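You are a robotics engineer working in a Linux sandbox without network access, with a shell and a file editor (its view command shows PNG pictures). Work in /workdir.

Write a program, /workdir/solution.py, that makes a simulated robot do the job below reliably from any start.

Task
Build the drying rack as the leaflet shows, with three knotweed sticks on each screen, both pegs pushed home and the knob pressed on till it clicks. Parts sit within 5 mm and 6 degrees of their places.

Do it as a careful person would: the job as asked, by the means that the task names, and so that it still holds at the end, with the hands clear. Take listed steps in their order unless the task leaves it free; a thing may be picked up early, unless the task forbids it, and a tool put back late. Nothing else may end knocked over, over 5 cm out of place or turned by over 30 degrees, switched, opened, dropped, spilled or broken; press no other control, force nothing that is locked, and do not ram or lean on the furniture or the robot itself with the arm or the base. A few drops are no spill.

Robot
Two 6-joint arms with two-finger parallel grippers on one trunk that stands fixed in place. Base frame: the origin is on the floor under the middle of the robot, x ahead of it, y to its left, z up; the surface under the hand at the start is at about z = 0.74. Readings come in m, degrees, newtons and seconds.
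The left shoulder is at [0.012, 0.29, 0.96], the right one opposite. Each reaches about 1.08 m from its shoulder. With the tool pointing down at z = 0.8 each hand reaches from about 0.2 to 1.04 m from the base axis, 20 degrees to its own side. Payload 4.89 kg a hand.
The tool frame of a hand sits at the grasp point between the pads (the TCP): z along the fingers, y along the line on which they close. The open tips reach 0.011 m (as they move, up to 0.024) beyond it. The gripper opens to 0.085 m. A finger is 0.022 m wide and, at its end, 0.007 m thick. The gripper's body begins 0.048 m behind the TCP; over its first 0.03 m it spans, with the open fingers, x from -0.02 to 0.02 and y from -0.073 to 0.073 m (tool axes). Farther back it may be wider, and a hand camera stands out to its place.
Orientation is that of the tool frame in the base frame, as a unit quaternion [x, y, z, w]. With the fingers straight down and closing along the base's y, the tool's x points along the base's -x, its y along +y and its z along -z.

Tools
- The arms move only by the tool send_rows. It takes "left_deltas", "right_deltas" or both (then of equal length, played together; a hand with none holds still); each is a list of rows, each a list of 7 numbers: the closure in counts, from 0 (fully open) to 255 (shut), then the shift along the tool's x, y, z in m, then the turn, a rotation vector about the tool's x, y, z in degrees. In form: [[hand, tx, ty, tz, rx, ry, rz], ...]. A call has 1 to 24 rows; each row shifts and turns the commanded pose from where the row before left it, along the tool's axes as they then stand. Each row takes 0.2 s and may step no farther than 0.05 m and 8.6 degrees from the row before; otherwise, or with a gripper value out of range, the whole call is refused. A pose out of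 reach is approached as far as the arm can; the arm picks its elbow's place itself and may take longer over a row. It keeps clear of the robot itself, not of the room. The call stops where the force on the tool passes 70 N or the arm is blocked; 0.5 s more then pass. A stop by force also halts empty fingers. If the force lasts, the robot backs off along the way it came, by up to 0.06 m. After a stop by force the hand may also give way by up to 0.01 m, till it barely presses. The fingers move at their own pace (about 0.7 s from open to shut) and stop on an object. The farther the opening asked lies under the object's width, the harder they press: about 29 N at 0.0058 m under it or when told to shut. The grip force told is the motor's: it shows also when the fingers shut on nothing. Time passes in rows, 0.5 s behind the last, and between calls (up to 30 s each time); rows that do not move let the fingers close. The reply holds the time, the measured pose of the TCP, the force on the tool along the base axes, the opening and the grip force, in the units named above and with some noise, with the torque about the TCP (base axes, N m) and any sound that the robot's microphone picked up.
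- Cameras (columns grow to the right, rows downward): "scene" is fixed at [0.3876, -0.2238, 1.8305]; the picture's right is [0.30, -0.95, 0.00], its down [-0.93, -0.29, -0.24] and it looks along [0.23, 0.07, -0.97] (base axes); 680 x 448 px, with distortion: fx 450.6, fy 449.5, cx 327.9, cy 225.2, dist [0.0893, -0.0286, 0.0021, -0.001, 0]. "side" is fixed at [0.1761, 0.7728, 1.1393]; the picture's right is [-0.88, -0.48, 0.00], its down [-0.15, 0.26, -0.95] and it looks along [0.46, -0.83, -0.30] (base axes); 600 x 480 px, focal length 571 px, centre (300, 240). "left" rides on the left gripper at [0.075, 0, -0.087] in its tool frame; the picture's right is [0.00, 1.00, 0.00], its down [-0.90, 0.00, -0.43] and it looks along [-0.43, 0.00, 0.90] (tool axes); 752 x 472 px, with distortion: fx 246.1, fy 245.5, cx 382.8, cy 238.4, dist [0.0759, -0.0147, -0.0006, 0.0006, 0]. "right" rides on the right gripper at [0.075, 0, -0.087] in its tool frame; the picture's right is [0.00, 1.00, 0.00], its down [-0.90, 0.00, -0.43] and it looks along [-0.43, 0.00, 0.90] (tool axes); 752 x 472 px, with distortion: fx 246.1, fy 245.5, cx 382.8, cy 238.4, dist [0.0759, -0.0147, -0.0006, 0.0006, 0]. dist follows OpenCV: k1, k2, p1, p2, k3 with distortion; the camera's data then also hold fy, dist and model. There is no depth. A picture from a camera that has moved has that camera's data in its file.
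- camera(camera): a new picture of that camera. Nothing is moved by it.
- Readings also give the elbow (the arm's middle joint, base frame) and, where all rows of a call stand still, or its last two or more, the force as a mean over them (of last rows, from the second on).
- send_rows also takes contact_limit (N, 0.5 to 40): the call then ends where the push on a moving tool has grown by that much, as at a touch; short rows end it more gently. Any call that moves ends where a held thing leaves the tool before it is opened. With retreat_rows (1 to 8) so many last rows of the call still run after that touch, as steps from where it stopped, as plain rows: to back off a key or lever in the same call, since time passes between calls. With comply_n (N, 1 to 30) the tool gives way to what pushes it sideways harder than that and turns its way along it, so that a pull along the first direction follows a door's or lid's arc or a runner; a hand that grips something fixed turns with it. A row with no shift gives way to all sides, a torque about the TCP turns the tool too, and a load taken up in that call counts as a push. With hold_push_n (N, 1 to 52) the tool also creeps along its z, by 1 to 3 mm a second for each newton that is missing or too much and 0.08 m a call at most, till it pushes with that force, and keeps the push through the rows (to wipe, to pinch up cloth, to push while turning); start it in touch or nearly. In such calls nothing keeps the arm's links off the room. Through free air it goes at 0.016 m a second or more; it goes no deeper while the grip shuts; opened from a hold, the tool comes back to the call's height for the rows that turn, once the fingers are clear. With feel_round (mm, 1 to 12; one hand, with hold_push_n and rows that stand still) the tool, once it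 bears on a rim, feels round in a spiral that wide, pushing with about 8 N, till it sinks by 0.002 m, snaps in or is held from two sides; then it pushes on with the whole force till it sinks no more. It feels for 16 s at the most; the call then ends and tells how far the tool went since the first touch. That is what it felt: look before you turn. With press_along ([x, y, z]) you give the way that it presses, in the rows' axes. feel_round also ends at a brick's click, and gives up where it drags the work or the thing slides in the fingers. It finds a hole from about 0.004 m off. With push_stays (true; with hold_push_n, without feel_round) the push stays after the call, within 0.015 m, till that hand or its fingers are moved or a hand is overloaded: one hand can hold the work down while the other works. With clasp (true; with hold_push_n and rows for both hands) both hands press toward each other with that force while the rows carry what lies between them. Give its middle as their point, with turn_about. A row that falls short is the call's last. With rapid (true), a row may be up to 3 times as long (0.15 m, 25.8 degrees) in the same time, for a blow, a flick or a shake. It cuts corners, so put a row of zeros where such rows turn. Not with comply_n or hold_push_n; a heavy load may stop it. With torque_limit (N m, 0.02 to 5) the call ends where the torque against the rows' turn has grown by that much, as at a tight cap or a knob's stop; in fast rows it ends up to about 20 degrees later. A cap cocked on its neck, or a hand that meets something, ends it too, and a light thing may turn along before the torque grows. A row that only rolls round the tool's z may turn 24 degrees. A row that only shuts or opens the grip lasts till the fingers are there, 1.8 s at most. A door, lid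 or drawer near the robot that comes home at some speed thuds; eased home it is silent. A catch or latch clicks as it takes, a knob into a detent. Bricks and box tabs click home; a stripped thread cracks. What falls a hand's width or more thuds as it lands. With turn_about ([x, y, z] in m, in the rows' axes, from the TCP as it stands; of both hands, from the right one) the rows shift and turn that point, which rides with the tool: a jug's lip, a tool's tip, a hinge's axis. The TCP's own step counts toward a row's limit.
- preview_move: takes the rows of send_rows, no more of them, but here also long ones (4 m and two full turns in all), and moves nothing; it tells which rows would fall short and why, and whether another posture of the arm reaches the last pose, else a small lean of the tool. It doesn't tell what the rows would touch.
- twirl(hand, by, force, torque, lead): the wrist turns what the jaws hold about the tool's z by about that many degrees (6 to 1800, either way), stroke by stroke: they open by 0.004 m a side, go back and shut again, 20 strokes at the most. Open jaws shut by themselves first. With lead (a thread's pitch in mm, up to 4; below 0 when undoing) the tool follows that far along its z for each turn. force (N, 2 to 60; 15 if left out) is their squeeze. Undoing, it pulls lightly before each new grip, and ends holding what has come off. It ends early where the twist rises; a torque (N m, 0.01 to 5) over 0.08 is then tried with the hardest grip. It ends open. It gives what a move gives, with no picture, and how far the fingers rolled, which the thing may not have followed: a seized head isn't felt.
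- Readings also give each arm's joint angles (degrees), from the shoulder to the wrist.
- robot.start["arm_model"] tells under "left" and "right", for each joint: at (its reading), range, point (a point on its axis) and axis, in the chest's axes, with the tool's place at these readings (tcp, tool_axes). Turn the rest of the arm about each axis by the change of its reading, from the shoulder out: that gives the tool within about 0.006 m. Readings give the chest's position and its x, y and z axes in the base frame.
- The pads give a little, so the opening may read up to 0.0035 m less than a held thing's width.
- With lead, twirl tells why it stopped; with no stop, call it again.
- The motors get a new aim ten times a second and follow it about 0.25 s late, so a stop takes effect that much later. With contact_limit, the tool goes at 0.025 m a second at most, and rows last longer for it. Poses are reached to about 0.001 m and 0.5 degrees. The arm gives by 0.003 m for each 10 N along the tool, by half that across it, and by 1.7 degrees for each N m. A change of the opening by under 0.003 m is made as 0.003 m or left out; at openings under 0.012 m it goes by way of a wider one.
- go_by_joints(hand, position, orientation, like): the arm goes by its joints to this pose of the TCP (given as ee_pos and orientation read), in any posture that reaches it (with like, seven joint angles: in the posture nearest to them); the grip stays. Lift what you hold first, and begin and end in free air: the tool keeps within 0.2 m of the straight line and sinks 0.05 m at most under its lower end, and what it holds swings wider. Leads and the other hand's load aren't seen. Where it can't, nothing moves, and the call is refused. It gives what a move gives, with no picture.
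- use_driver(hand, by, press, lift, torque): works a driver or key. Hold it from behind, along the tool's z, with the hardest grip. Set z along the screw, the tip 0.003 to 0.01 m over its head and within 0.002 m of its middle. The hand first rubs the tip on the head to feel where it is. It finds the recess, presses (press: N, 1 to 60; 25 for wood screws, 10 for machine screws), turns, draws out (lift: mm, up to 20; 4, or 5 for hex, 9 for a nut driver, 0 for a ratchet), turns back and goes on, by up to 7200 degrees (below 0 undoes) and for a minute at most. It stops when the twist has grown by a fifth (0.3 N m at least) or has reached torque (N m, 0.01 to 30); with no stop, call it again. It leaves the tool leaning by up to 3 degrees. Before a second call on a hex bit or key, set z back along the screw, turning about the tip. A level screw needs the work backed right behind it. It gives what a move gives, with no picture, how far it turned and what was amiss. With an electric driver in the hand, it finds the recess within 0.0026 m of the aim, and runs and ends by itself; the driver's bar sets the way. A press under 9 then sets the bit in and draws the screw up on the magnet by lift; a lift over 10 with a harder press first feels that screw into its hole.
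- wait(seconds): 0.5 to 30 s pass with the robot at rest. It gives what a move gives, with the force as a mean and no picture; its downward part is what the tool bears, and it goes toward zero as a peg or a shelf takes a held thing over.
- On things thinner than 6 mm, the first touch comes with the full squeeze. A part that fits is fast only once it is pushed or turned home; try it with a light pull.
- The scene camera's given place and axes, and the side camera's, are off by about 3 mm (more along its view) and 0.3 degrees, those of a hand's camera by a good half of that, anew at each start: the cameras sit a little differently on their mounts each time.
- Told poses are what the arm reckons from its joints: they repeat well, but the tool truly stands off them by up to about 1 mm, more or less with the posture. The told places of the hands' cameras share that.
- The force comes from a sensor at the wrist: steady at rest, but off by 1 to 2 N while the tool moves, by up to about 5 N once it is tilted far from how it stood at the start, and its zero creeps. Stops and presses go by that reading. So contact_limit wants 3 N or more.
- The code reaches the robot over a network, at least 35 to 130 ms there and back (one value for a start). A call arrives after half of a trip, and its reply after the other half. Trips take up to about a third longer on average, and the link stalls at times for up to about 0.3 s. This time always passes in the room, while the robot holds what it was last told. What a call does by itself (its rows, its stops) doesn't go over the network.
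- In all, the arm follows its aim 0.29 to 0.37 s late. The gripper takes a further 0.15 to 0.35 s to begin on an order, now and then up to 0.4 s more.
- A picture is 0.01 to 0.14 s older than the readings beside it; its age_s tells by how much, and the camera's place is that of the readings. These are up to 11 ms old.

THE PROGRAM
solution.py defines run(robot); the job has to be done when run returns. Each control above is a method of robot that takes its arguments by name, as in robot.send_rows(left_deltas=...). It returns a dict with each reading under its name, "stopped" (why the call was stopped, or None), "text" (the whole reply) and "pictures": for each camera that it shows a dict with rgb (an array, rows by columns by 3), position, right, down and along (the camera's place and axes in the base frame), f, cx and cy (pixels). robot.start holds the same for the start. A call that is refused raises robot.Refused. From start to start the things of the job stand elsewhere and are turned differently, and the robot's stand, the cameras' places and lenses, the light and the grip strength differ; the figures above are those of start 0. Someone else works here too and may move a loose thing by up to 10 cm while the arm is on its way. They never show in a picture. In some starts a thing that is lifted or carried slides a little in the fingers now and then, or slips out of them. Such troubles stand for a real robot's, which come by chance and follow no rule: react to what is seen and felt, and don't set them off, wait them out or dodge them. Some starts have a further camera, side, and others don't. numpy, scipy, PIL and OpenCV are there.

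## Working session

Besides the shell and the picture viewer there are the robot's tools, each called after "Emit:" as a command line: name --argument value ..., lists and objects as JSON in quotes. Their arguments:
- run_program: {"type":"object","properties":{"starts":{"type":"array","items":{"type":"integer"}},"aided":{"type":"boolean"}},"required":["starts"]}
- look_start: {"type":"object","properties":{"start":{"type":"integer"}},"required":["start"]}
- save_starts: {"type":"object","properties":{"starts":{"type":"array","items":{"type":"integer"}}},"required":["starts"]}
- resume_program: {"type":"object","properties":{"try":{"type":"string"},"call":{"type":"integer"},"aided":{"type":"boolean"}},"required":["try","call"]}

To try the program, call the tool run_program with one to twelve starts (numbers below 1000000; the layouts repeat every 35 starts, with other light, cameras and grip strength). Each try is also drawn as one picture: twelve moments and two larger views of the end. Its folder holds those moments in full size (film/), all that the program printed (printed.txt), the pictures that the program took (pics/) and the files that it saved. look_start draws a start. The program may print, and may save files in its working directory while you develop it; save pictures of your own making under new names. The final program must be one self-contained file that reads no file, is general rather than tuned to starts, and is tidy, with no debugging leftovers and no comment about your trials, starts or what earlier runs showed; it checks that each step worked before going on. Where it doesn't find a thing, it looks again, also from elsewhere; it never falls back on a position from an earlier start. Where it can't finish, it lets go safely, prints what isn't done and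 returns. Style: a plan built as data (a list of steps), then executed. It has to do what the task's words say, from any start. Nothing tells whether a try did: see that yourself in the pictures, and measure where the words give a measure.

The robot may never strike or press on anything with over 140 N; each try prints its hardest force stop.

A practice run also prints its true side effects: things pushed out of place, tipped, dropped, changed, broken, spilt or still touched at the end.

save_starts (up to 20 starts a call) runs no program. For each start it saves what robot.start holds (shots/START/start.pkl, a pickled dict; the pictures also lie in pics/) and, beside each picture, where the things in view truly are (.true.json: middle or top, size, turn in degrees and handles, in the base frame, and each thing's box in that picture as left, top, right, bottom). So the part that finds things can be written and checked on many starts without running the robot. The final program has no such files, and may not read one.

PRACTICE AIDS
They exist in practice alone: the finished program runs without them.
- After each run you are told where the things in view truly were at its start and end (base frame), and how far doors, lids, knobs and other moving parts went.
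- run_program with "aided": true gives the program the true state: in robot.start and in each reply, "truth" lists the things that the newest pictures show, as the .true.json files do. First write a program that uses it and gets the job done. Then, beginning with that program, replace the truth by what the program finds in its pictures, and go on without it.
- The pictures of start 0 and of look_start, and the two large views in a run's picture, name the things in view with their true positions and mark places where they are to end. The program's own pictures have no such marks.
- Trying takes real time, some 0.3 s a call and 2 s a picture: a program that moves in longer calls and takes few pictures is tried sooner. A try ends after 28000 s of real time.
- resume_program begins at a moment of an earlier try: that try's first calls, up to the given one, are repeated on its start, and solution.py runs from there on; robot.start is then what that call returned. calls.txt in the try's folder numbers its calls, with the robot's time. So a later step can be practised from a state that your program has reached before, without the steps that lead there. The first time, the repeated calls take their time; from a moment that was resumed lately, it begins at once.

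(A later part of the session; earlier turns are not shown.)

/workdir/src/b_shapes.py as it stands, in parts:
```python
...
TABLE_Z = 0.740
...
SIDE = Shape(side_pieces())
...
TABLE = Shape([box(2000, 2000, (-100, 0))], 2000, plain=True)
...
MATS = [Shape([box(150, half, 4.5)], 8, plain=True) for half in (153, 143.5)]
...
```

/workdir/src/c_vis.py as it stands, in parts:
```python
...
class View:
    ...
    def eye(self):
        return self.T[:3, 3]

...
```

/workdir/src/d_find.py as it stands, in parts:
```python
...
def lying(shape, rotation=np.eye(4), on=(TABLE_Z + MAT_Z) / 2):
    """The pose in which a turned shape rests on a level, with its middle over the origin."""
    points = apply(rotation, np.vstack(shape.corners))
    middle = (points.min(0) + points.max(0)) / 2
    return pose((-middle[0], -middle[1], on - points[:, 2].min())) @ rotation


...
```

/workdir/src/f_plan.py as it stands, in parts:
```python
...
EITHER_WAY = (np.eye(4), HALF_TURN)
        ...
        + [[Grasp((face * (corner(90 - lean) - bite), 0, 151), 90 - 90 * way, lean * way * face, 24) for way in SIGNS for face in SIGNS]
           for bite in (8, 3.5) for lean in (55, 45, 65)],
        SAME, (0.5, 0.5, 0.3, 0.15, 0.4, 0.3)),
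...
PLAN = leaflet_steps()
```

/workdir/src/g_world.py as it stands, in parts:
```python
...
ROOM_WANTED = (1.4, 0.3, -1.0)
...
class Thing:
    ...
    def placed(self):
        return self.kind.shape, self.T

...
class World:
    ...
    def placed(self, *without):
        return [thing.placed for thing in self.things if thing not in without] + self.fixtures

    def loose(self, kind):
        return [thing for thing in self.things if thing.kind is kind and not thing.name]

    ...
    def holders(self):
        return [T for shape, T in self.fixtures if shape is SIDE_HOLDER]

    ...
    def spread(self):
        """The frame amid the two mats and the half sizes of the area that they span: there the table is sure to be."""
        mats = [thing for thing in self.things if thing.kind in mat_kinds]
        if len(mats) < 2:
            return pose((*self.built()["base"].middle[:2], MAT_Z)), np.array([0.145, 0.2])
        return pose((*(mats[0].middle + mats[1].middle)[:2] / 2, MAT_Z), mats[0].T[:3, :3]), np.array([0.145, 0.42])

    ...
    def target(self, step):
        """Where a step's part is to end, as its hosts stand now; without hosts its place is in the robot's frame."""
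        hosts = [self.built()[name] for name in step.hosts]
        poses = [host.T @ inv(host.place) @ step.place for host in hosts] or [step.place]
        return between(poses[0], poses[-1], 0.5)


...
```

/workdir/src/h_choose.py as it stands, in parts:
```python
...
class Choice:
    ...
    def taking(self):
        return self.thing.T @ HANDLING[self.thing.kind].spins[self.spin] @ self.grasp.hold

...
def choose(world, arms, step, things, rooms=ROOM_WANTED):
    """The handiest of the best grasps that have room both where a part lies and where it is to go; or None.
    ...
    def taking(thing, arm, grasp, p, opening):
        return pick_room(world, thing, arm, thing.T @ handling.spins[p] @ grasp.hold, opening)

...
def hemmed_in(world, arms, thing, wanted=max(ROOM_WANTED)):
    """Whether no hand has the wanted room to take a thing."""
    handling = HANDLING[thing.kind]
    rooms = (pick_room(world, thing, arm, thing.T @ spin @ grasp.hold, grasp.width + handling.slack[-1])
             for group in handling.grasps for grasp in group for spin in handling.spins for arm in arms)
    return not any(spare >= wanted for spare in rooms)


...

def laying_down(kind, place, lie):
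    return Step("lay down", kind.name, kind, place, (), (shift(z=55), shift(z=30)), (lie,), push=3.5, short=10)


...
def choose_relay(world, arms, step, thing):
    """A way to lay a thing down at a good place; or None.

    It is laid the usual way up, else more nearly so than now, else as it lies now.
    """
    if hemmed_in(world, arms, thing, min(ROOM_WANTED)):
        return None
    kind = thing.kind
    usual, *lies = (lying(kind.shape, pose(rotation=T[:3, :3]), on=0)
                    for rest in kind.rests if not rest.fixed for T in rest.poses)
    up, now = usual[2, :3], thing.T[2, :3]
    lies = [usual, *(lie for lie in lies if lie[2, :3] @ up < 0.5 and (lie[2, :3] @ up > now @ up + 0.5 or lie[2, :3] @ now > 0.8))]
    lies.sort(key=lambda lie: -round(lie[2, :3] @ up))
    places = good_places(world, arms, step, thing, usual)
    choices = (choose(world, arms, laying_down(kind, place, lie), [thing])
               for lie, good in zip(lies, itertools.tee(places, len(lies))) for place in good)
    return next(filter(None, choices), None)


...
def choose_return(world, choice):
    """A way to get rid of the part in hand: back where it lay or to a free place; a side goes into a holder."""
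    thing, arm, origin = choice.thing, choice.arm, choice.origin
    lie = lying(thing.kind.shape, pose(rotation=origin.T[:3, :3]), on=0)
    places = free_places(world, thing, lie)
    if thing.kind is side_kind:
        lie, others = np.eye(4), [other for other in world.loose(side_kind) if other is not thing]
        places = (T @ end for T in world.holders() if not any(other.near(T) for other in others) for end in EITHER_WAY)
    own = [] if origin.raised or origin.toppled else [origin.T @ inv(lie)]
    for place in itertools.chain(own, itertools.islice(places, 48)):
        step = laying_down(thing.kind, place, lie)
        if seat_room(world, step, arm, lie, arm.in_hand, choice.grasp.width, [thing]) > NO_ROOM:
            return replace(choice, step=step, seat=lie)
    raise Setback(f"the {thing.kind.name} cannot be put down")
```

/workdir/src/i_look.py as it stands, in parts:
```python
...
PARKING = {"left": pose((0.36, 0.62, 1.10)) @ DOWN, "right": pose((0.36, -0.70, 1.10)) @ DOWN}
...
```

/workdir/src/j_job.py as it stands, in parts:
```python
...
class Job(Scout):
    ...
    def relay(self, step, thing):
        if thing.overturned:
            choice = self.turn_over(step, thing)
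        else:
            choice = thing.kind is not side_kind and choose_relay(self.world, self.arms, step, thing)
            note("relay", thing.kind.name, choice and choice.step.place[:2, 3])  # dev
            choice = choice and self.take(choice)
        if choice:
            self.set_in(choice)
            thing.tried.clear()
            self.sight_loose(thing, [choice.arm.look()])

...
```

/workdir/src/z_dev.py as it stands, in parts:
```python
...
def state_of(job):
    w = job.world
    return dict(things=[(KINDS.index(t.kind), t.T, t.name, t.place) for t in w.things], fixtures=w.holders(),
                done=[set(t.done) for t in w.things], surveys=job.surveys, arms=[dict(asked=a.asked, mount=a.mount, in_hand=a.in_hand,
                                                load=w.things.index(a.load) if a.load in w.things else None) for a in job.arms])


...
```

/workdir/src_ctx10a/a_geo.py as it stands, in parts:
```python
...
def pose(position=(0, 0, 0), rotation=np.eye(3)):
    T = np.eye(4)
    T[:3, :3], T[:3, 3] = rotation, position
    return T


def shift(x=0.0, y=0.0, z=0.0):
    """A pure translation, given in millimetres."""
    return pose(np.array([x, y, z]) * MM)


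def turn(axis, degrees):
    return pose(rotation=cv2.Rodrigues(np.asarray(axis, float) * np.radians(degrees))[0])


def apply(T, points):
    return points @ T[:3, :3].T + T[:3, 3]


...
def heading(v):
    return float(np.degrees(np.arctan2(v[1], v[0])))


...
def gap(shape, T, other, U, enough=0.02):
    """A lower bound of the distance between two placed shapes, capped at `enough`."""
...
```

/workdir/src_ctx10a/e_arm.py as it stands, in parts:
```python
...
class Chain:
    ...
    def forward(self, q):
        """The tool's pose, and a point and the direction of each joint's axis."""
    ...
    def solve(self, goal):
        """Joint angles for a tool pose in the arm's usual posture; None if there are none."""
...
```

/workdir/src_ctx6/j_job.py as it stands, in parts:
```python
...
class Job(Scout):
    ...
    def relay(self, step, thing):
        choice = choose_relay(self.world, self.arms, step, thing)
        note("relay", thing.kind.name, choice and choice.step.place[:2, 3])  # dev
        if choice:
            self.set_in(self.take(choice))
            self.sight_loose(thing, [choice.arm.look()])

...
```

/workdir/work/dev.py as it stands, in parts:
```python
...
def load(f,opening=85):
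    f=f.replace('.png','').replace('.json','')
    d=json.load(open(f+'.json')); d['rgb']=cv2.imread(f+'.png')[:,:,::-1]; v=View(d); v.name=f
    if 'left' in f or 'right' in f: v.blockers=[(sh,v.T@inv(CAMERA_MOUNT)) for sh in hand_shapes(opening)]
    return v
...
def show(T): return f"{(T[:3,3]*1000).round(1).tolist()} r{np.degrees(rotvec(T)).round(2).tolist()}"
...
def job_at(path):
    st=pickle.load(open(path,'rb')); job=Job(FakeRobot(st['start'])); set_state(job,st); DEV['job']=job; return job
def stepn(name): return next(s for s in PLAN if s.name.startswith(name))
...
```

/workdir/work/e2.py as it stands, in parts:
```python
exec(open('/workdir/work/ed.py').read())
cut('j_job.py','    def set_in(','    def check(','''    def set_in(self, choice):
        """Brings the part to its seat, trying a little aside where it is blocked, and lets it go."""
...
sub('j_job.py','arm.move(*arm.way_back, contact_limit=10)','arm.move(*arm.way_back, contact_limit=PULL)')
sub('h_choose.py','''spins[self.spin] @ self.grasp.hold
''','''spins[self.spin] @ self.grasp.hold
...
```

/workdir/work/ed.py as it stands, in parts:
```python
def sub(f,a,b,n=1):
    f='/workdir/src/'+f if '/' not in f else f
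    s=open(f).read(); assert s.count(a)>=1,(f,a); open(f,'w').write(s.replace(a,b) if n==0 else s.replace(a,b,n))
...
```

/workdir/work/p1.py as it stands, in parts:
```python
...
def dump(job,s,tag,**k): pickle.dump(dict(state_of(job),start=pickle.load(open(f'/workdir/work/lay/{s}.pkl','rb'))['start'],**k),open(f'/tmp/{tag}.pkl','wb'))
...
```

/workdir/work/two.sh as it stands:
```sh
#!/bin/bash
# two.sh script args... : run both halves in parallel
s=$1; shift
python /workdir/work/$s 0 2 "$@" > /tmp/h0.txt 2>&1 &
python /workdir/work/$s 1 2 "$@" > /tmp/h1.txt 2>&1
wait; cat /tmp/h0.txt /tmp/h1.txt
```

View /workdir/work/m.png

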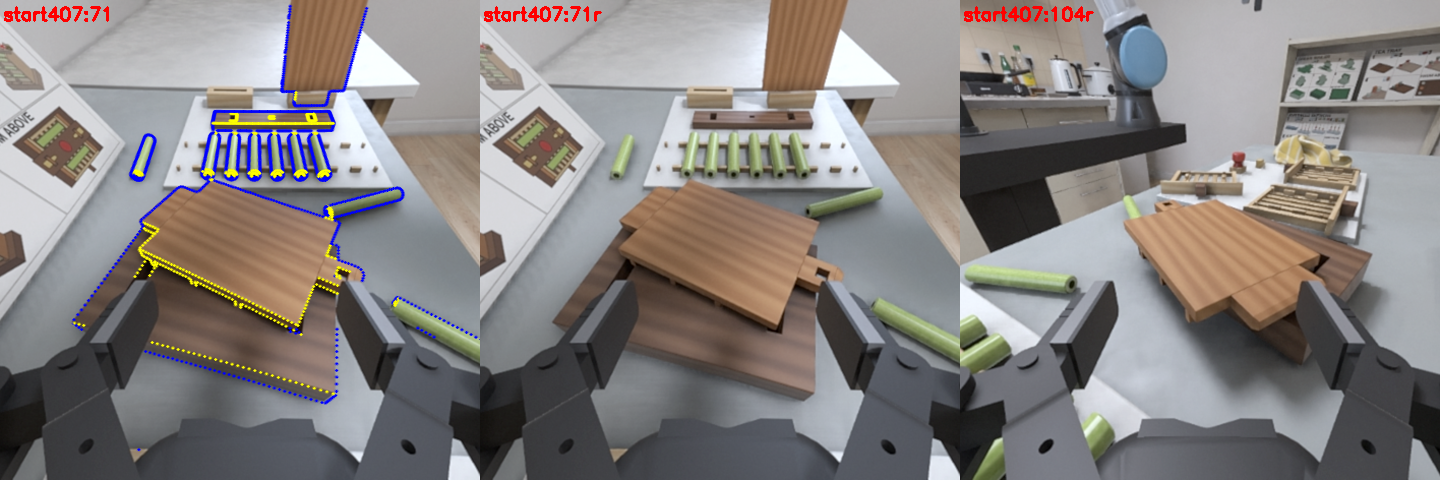

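```bash
cd /workdir; cat work/mc.py; grep -n "SIDE_HOLDER" src/*.py | head
```

```text
# mc.py part parts n : move the part of a random step by up to 8 cm, see whether the planner can take it
import os; os.environ['OPENBLAS_NUM_THREADS']='1'; os.environ['OMP_NUM_THREADS']='1'
exec(open('/workdir/work/dev.py').read())
cv2.setNumThreads(1)
os.chdir('/tmp')
note=lambda *a:None
part,parts,n=map(int,sys.argv[1:4]); stat=Counter()
names=(sys.argv[4] if len(sys.argv)>4 else 'screen,stick,rail,peg,knob').split(',')
for s in range(35)[part::parts]:
    rng=np.random.default_rng(s)
    for name in names*n:
        job=job_at(f'/workdir/work/lay/{s}.pkl'); w=job.world
        steps=[x for x in PLAN if x.action=='fit' and x.kind.name==name]; step=steps[rng.integers(len(steps))]
        for x in PLAN[:PLAN.index(step)]:
            if x.action=='fit':
                L=w.loose(x.kind); t=L[rng.integers(len(L))] if L else Thing(x.kind,np.eye(4))
                if not L: w.things.append(t)
                t.T=w.target(x); t.name,t.place=x.name,x.place
        L=w.loose(step.kind)
        if not L: continue
        t=L[rng.integers(len(L))]; T0=t.T; others=w.placed(t)
        for _ in range(200):
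            d,a=rng.uniform(20,80),rng.uniform(0,7); M=pose(apply(T0,t.kind.shape.middle))
            T=shift(d*np.cos(a),d*np.sin(a))@M@turn(Z,rng.uniform(-15,15))@inv(M)@T0
            fr,sz=w.spread(); pts=apply(inv(fr)@T,t.kind.shape.sketch)
            if pts[:,0].min()>-0.17 and all(gap(t.kind.shape,shift(z=1.5)@T,o,U)>(1.5*MM if not o.plain else 0) for o,U in others) and any(gap(t.kind.shape,T,o,U)<2*MM for o,U in others if o.plain): break
        else: continue
        t.T=T; t0=time.time()
        c=choose(w,job.arms,step,[t]); how='direct'
        if c is None: c=choose_relay(w,job.arms,step,t); how='relay' if c else 'NONE'
        stat[name,how]+=1
        if how=='NONE':
            near=sorted((round(gap(t.kind.shape,T,o,U,0.05)*1000),next((k for k,v in globals().items() if v is o and k.isupper()),'mat')) for o,U in others if o is not TABLE and o not in MATS)[:3]
            print(s,step.name,near,'%.0fs'%(time.time()-t0),flush=True)
            pickle.dump(dict(state_of(job),start=pickle.load(open(f'/workdir/work/lay/{s}.pkl','rb'))['start'],step=step.name,idx=w.things.index(t)),open(f'/tmp/mc_{s}_{name}.pkl','wb'))
print(sorted(stat.items()))
src/b_shapes.py:53:SIDE_HOLDER = Shape([p + (0, 0, -25) for p in plate(18, 43, (0, 24.5), [(0, 5.7, 30.7)])], 5)
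src/g_world.py:105:        return [T for shape, T in self.fixtures if shape is SIDE_HOLDER]
src/g_world.py:117:            self.fixtures.append((SIDE_HOLDER, T))
src/z_dev.py:62:    w.fixtures[1:] = [(SIDE_HOLDER, T) for T in s["fixtures"]] + [(CLEATS, t.T) for t in w.things if t.kind is mat_kinds[1]]
```

```bash
cd /workdir; python - <<'E'
exec(open('/workdir/work/ed.py').read())
sub('h_choose.py','''def laying_down(kind''','''def free_holders(world, side):
    others = [other for other in world.loose(side_kind) if other is not side]
    return [T @ end for T in world.holders() if not any(other.near(T) for other in others) for end in EITHER_WAY]


def laying_down(kind''')
sub('h_choose.py','''    It is laid the usual way up, else more nearly so than now, else as it lies now.
    """
    if hemmed_in(world, arms, thing, min(ROOM_WANTED)):
        return None
    kind = thing.kind
''','''    It is laid the usual way up, else more nearly so than now, else as it lies now. A toppled side is stood in a holder.
    """
    kind = thing.kind
    if hemmed_in(world, arms, thing, min(ROOM_WANTED)):
        return None
    if kind is side_kind:
        stands = (laying_down(kind, place, np.eye(4)) for place in free_holders(world, thing) if thing.toppled)
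        return next(filter(None, (choose(world, arms, stand, [thing]) for stand in stands)), None)
''')
sub('h_choose.py','''        lie, others = np.eye(4), [other for other in world.loose(side_kind) if other is not thing]
        places = (T @ end for T in world.holders() if not any(other.near(T) for other in others) for end in EITHER_WAY)
''','''        lie, places = np.eye(4), free_holders(world, thing)
''')
sub('j_job.py','''choice = thing.kind is not side_kind and choose_relay(''','''choice = choose_relay(''')
E
cat > work/mc_side.py <<'E'
import os; os.environ['OPENBLAS_NUM_THREADS']='1'; os.environ['OMP_NUM_THREADS']='1'
exec(open('/workdir/work/dev.py').read())
cv2.setNumThreads(1)
os.chdir('/tmp')
note=lambda *a:None
part,parts,n=map(int,sys.argv[1:4]); stat=Counter()
for s in range(35)[part::parts]:
    rng=np.random.default_rng(s)
    for k in range(n):
        job=job_at(f'/workdir/work/lay/{s}.pkl'); w=job.world
        step=PLAN[1+k%2]; L=w.loose(side_kind); rng.shuffle(L)
        if k%2: t=L[0]; t.T=w.target(PLAN[1]); t.name,t.place=PLAN[1].name,PLAN[1].place
        t=L[1]; others=w.placed(t); a,b=t.middle,apply(w.target(step),SIDE.middle)
        for _ in range(200):
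            p=a+(b-a)*rng.uniform(0,1)+rng.normal(0,0.05,3); face=rng.choice([-90,90])
            T=pose((*p[:2],0))@turn(Z,rng.uniform(0,360))@lying(SIDE,turn(Y,face),on=TABLE_Z)
            fr,sz=w.spread(); pts=apply(inv(fr)@T,SIDE.middle)
            if pts[0]<-0.15: continue
            for up in range(0,36,3):
                if all(gap(SIDE,shift(z=up+1)@T,o,U)>0 for o,U in others): break
            else: continue
            T=shift(z=up)@T; break
        else: continue
        t.T=T; t0=time.time()
        c=choose(w,job.arms,step,[t]); how='direct'
        if c is None: c=choose_relay(w,job.arms,step,t); how='relay' if c else 'NONE'
        stat[how]+=1
        if how=='NONE':
            near=sorted((round(gap(t.kind.shape,T,o,U,0.05)*1000),next((k for k,v in globals().items() if v is o and k.isupper()),'mat')) for o,U in others if o is not TABLE and o not in MATS)[:3]
            print(s,k,step.name,'hemmed',hemmed_in(w,job.arms,t,-1),'face',face,'tenon',apply(T,np.array([0,0,0.165])).round(2),'dir',T[:2,2].round(1),up,near,'%.0fs'%(time.time()-t0),flush=True)
            pickle.dump(dict(state_of(job),start=pickle.load(open(f'/workdir/work/lay/{s}.pkl','rb'))['start'],step=step.name,idx=w.things.index(t)),open(f'/tmp/mc_{s}_{k}.pkl','wb'))
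print(sorted(stat.items()))
E
time work/two.sh mc_side.py 6
```

```text
0 0 first side hemmed True face 90 tenon [ 0.74 -0.37  0.78] dir [ 0.9 -0.5] 24 [(-1, 'STICK'), (-1, 'STICK'), (0, 'STICK')] 1s
0 2 first side hemmed True face -90 tenon [ 0.85 -0.24  0.77] dir [0.6 0.8] 24 [(-1, 'STICK'), (-1, 'STICK'), (3, 'RAIL')] 1s
Traceback (most recent call last):
  File "/workdir/work/mc_side.py", line 13, in <module>
    t=L[1]; others=w.placed(t); a,b=t.middle,apply(w.target(step),SIDE.middle)
      ~^^^
IndexError: list index out of range
9 4 first side hemmed True face 90 tenon [0.81 0.02 0.78] dir [0.8 0.5] 30 [(-1, 'BASE'), (16, 'STICK'), (28, 'STICK')] 1s
13 0 first side hemmed True face 90 tenon [ 0.83 -0.09  0.79] dir [ 0.9 -0.3] 33 [(0, 'LEAFLET'), (2, 'BASE'), (38, 'STICK')] 1s
17 0 first side hemmed True face 90 tenon [ 0.67 -0.44  0.78] dir [-0.8 -0.6] 24 [(-1, 'STICK'), (-1, 'STICK'), (-1, 'STICK')] 1s
21 2 first side hemmed True face 90 tenon [ 0.86 -0.33  0.78] dir [0.4 0.9] 24 [(-1, 'STICK'), (4, 'LEAFLET'), (4, 'RAIL')] 1s
31 2 first side hemmed True face -90 tenon [ 0.53 -0.56  0.78] dir [0.8 0.6] 33 [(0, 'SIDE_HOLDER'), (13, 'RAIL'), (33, 'SIDE')] 1s
[('NONE', 5), ('direct', 79), ('relay', 18)]
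real	0m35.649s
user	0m38.329s
sys	0m0.102s
```

```bash
cd /workdir; for r in 032_start410 032_start411; do echo $r; awk -F'[][]' '$2>=60 && $2<=175' runs/$r/log.txt | grep -E "found side|SETBACK|STEP|choice|load|seated|check" | cut -c1-150 | head -24; done; grep -l "rank [3-8]" runs/0{27,28,29,30}*/log.txt | head -0; for f in runs/0{27,28,29,30}*/log.txt; do awk -v f=$f '/STEP/{s=$0} /choice/{c=($0 ~ /rank [3-8] (0|180) -?[456]5/) && s ~ /side/; if(c)print f,$0} c&&/ load /{print}' $f; done | cut -c1-140 | head -50
```

```text
032_start410
[63] load [ 0.5 -0.5 -1.1 -0.  -0.2  0. ] 0.62
[66] load [ 0.   0.  -0.1  0.  -0.  -0.2] 0.48
[68] load [-0.   0.  -0.1  0.   0.   0. ] 0.49
[70] seated [ 0.1  0.1 -0.1 -2.8 -0.5 -3.2]
[73] check fit the first side True [ 0.8 -0.1 -0.7  0.   0.3 -0.1]
[73] STEP fit the second side cpu 37 real 280
[73] choice right wanted 1.4 rank 0 -90 0 spin 0 opening 32 seat 0
[82] load [ 0.2  1.  -1.4 -0.1 -0.  -0. ] 0.67
[85] load [ 0.2 -0.3  0.  -0.1 -0.1 -0.1] 0.5
[87] SETBACK fit the second side the side has slipped out of the fingers
[88] STEP fit the second side cpu 38 real 311
[118] found side e0.42 c0.86 n1043 at [670.0, -94.2, 774.3] h-3.0
[121] check fit the second side True [ 0.4 -0.  -1.3  0.2 -0.   0. ]
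[121] STEP fit the bottom screen cpu 64 real 412
[121] choice left wanted 1.4 rank 0 90 -30 spin 0 opening 32 seat 0
[134] load [ 0.1  0.7 -0.4  0.3 -0.  -0.1] 0.58
[140] load [ 0.   0.3 -0.1 -0.1  0.1  0. ] 0.59
[142] load [-0. -0. -0.  0.  0.  0.] 0.59
[144] seated [-0.8 -0.2  0.2  1.4  0.4 -1.9]
[147] check fit the bottom screen True [-1.4 -0.6 -0.5 -0.   0.2  0. ]
[147] STEP fit the front stick of the bottom screen cpu 68 real 490
[147] choice left wanted 1.4 rank 0 0 0 spin 1 opening 30 seat 14
[157] load [ 0.7  0.2 -0.4  0.  -0.4  0. ] 0.62
[160] load [-0.1 -0.2 -0.  -0.  -0.1  0.2] 0.51
032_start411
[61] SETBACK fit the second side the side has slipped out of the fingers
[61] STEP fit the second side cpu 36 real 272
[90] found side e0.61 c0.84 n1330 at [600.0, -358.5, 768.9] h1.1
[90] choice right wanted 1.4 rank 7 180 -45 spin 0 opening 36 seat 0
[100] load [-0.2 -0.6  0.  -0.2 -0.  -0.1] 0.59
[103] load [-0.2 -0.2 -0.1 -0.1  0.  -0.1] 0.53
[105] load [ 0.7 -0.2 -0.1 -0.1 -0.2 -0.2] 0.48
[107] seated [ 0.5  0.1 -0.2  0.8  2.2  1.3]
[110] SETBACK fit the second side the rack is not where it was
[110] STEP fit the second side cpu 84 real 460
[143] check fit the second side True [-0.2  0.2 -0.5 -0.1  0.1 -0.1]
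[143] STEP fit the bottom screen cpu 110 real 582
[143] choice left wanted 1.4 rank 0 90 -30 spin 0 opening 32 seat 0
[155] load [-0.2 -0.  -0.3  0.1 -0.1  0.1] 0.61
[158] load [ 0.3  0.2 -0.2  0.   0.2 -0.1] 0.62
[160] load [-0.   0.  -0.1  0.   0.1  0. ] 0.61
[162] seated [-0.6 -0.1 -0.4  2.7 -1.4  0. ]
[165] check fit the bottom screen True [-0.5 -0.3  0.2  0.3 -0.1 -0.1]
[165] STEP fit the front stick of the bottom screen cpu 113 real 634
[165] choice left wanted 1.4 rank 0 0 0 spin 0 opening 30 seat 15
[174] load [ 0.   0.  -0.4  0.   0.2  0. ] 0.54
```

```bash
cd /workdir; sed -i 's/        t=L\[1\];/        if len(L)<2: continue\n        t=L[1];/' work/mc_side.py; python - <<'E'
exec(open('/workdir/work/ed.py').read())
sub('f_plan.py','for bite in (8, 3.5) for lean in (55, 45, 65)]','for leans in ((55, 45, 65), (78, 90)) for bite in (8, 3.5) for lean in leans]')
E
time work/two.sh mc_side.py 6
```

```text
8 4 first side hemmed True face -90 tenon [ 0.75 -0.35  0.78] dir [ 1.  -0.3] 33 [(0, 'SIDE_HOLDER'), (9, 'STICK'), (11, 'SIDE_HOLDER')] 1s
14 0 first side hemmed True face 90 tenon [0.91 0.02 0.79] dir [0.9 0.4] 33 [(1, 'BASE'), (29, 'LEAFLET'), (34, 'STICK')] 1s
26 5 second side hemmed False face -90 tenon [ 0.74 -0.44  0.77] dir [0.9 0.4] 27 [(1, 'LEAFLET'), (2, 'STICK'), (5, 'STICK')] 3s
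[('NONE', 3), ('direct', 69), ('relay', 30)]
21 2 first side hemmed True face 90 tenon [ 0.86 -0.33  0.78] dir [0.4 0.9] 24 [(-1, 'STICK'), (4, 'LEAFLET'), (4, 'RAIL')] 1s
[('NONE', 1), ('direct', 79), ('relay', 22)]
real	0m50.414s
user	1m31.110s
sys	0m0.101s
```

```bash
cd /workdir; awk -F'[][]' '$2>=100 && $2<=114 || $2>=176 && $2<=192' runs/032_start400/log.txt | grep -v "refit\|settled\|located" | cut -c1-260
```

```text
[100]   mv r 14  t 178.4 [359.6, -698.9, 1101.7] err [-0.4, 1.1, 1.7] 0.28 F [0.5, -0.5, 0.3] w 23.6 M [0.05, 0.09, 0.01] 
[101]   preview left hand would fall short: row 19 (row 19: the arm would meet the other arm; short by 0.129 m and 11.0 degrees; no clear posture reaches the last pose from here)
[102]   preview left hand would fall short: row 17, 18, 19 (row 17: the arm would meet the other arm; short by 0.072 m and 6.0 degrees; no clear posture reaches the last pose from here)
[103]   preview left hand would fall short: row 18, 19, 20, 21, 22 (row 18: the arm would meet the other arm; short by 0.17 m and 12.0 degrees; no clear posture reaches the last pose from here)
[104]   preview left hand would fall short: row 17, 18, 19, 20, 21, 22 (row 17: the arm would meet the other arm; short by 0.025 m and 2.0 degrees; no clear posture reaches the last pose from here)
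[105]   preview left hand would fall short: row 18, 19, 20, 21, 22, 23 (row 18: the arm would meet the other arm; short by 0.084 m and 6.0 degrees; no clear posture reaches the last pose from here)
[106]   preview left hand would fall short: row 16, 17, 18 (row 16: the arm would meet the other arm; short by 0.026 m and 2.0 degrees; no clear posture reaches the last pose from here)
[107]   preview left hand would fall short: row 17, 18, 19, 20 (row 17: the arm would meet the other arm; short by 0.104 m and 8.0 degrees; no clear posture reaches the last pose from here)
[108]   preview left hand would fall short: row 17, 18, 19, 20 (row 17: the arm would meet the other arm; short by 0.032 m and 3.0 degrees; no clear posture reaches the last pose from here)
[109]   preview left hand would fall short: row 17, 18, 19, 20, 21 (row 17: the arm would meet the other arm; short by 0.014 m and 1.0 degrees; no clear posture reaches the last pose from here)
[110]   preview left hand would fall short: row 18, 19, 20, 21 (row 18: the arm would meet the other arm; short by 0.051 m and 4.0 degrees; no clear posture reaches the last pose from here)
[111]   preview left hand would fall short: row 18, 19, 20, 21, 22 (row 18: the arm would meet the other arm; short by 0.132 m and 10.0 degrees; no clear posture reaches the last pose from here)
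[112]   preview left hand would fall short: row 17, 18, 19, 20, 21 (row 17: the arm would meet the other arm; short by 0.057 m and 4.0 degrees; no clear posture reaches the last pose from here)
[112] FLIP FAILED no free way was found
[112] STEP fit the bottom screen cpu 44 real 374
[112] choice left wanted 1.4 rank 0 90 -30 spin 0 opening 32 seat 0
[113]   mv l 1  t 182.8 [359.7, 619.4, 1101.0] err [-0.1, -0.2, 0.4] 0.21 F [-0.1, -0.5, 0.0] w 31.9 M [0.09, -0.01, 0.01] 
[176]   preview left hand would fall short: row 12 (row 12: the arm would meet the other arm; short by 0.031 m and 2.0 degrees; no clear posture reaches the last pose from here; it does with the tool turned by [-15.0, 0.0, 0.0] degrees about the base axes)
[177]   preview left hand would fall short: row 17 (row 17: the arm would meet the other arm; short by 0.015 m and 1.0 degrees; no clear posture reaches the last pose from here; it does with the tool turned by [-15.0, 0.0, 0.0] degrees about the base axes)
[178]   preview left hand would fall short: row 13, 14, 15, 16, 17, 18, 19, 20, 21, 22 (row 13: the arm would meet the other arm; short by 0.023 m and 1.0 degrees; no clear posture reaches the last pose from here; it does with the tool turned by [-15.0, 0.0, 0
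[179]   preview left hand would fall short: row 6, 7, 8, 9, 10, 11, 12, 13 (row 6: the arm would meet the other arm; short by 0.046 m and 1.0 degrees; no clear posture reaches the last pose from here; it does with the tool turned by [-15.0, 0.0, 0.0] degrees a
[180]   preview left hand would fall short: row 15, 16, 17, 18, 19, 20, 21, 22, 23 (row 15: the arm would meet the other arm; short by 0.035 m and 1.0 degrees; no clear posture reaches the last pose from here; it does with the tool turned by [-15.0, 0.0, 0.0] 
[181]   preview left hand would fall short: row 12, 13, 14, 15, 16 (row 12: the arm would meet the other arm; short by 0.007 m and 0.0 degrees; no clear posture reaches the last pose from here; it does with the tool turned by [-15.0, 0.0, 0.0] degrees about th
[182]   preview left hand would fall short: row 13 (row 13: the arm would meet the other arm; short by 0.02 m and 1.0 degrees; no clear posture reaches the last pose from here; it does with the tool turned by [-15.0, 0.0, 0.0] degrees about the base axes)
[183]   preview left hand would fall short: row 6, 7, 8, 9, 10, 11, 12, 13, 14 (row 6: the arm would meet the other arm; short by 0.037 m and 1.0 degrees; no clear posture reaches the last pose from here; it does with the tool turned by [-15.0, 0.0, 0.0] degre
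[184]   preview left hand would fall short: row 18, 19, 20, 21, 22 (row 18: the arm would meet the other arm; short by 0.022 m and 0.0 degrees; no clear posture reaches the last pose from here; it does with the tool turned by [-15.0, 0.0, 0.0] degrees about th
[184] SETBACK fit the back stick of the bottom screen no free way was found
[184] STEP fit the back stick of the bottom screen cpu 69 real 573
[184] choice right wanted 1.4 rank 0 0 0 spin 3 opening 20 seat 2
[185]   mv r 1  t 303.8 [359.7, -698.9, 1101.7] err [0.1, 0.0, 0.0] 0.26 F [0.3, -0.3, 0.5] w 19.5 M [0.01, 0.05, 0.02] 
[187]   mv l 24  t 309.6 [534.2, 477.9, 1130.1] err [0.1, 0.3, -0.1] 0.46 F [0.4, -0.6, -0.5] w 30.1 M [0.1, 0.06, 0.05] 
[188]   mv l 9  t 312.1 [359.9, 619.6, 1100.4] err [-0.1, -0.4, 0.4] 0.38 F [0.3, -0.5, 0.0] w 30.1 M [0.09, 0.05, 0.04] 
[190]   mv r 14  t 315.9 [585.5, -387.8, 825.0] err [-1.4, -0.5, -1.4] 0.33 F [0.5, -1.0, 0.7] w 19.5 M [0.11, 0.06, 0.02] 
[191]   pic r told-tool [-0.77, 0.14, 0.77] 0.1
[192]   mv r 1  t 317.4 [583.3, -387.2, 801.6] err [-0.7, -0.1, -0.2] 0.34 F [-0.2, -1.0, 0.6] w 19.5 M [0.1, -0.03, 0.02] 
```

```bash
cd /workdir; grep -n "choice" runs/032_start400/log.txt | sed -n 3,9p; grep -c "meet the other arm" runs/0{26,27,28,29,30,31,32}*/log.txt | grep -v ":0"; grep -h "preview" runs/0{26,27,28,29,30,31,32}*/log.txt | grep short | sed -E 's/.*\(row [0-9]+: ([^;]*);.*/\1/' | sort | uniq -c; ls runs/032_start400/state_1*; python - <<'E'
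exec(open('/workdir/work/dev.py').read())
note=lambda *a:None
job=job_at('runs/032_start400/state_171.pkl'); w=job.world
for t in w.loose(stick_kind): print(t.middle, heading(t.T[:,0]))
c=choose(w,job.arms,stepn('back stick of the bottom'),w.loose(stick_kind)); print(c.arm.name,c.grasp,show(c.taking))
for a in job.arms:
    q=a.chain.solve(PARKING[a.name]); print(np.degrees(q)); print(a.chain.forward(q)[1])
q=c.arm.chain.solve(c.taking@shift(z=-50)); print(np.degrees(q)); print(c.arm.chain.forward(q)[1])
E
```

```text
97:[52] choice right wanted 1.4 rank 0 -90 0 spin 0 opening 32 seat 0
144:[74] choice right wanted 1.4 rank 0 90 0 spin 0 opening 32 seat 0
216:[112] choice left wanted 1.4 rank 0 90 -30 spin 0 opening 32 seat 0
266:[132] choice left wanted 1.4 rank 0 0 0 spin 0 opening 30 seat 15
311:[151] choice left wanted 1.4 rank 0 0 0 spin 1 opening 30 seat 10
357:[171] choice left wanted 1.4 rank 0 0 0 spin 1 opening 30 seat 2
373:[184] choice right wanted 1.4 rank 0 0 0 spin 3 opening 20 seat 2
runs/026_start109/log.txt:1
runs/027_start150/log.txt:1
runs/027_start171/log.txt:6
runs/028_start202/log.txt:1
runs/028_start203/log.txt:3
runs/028_start204/log.txt:1
runs/028_start205/log.txt:1
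runs/028_start209/log.txt:2
runs/030_start307/log.txt:1
runs/032_start400/log.txt:30
runs/032_start408/log.txt:5
     49 the arm would meet the other arm
      3 the arm would meet the robot's body
runs/032_start400/state_112.pkl
runs/032_start400/state_132.pkl
runs/032_start400/state_151.pkl
runs/032_start400/state_171.pkl
runs/032_start400/state_184.pkl
[ 0.268 -0.237  0.748] 88.37793811506398
[ 0.578 -0.372  0.757] 87.30663514485322
[ 0.423 -0.365  0.757] 87.10126531818422
[ 0.666 -0.439  0.748] 132.6976842597109
[ 0.484 -0.368  0.757] 86.82322157911241
[ 0.547 -0.371  0.756] 87.26182306875933
[ 0.516 -0.369  0.756] 87.2606251129579
left Grasp(tips=(15, 0, -4.0), camera=0, lean=0, width=16, depth=0.0, roll=0.0) [268.7, -221.9, 768.2] r[129.01, 125.41, -0.11]
[-55.488 -21.706 113.562  91.854  89.949 -55.573]
[[ 0.06   0.42   0.96 ]
 [ 0.174  0.342  0.96 ]
 [-0.023  0.286  1.355]
 [ 0.199  0.609  1.342]
 [ 0.303  0.537  1.342]
 [ 0.36   0.62   1.242]]
[-62.138 -14.016 108.435  94.406  90.003 -62.053]
[[ 0.06  -0.42   0.96 ]
 [ 0.182 -0.356  0.96 ]
 [ 0.018 -0.326  1.372]
 [ 0.201 -0.671  1.342]
 [ 0.313 -0.612  1.342]
 [ 0.36  -0.7    1.242]]
[ 60.534  36.411  91.697 128.215  89.907 -31.173]
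[[ 0.06   0.42   0.96 ]
 [-0.06   0.352  0.96 ]
 [ 0.178  0.197  1.302]
 [ 0.33  -0.072  1.06 ]
 [ 0.219 -0.134  1.06 ]
 [ 0.269 -0.221  0.96 ]]
```

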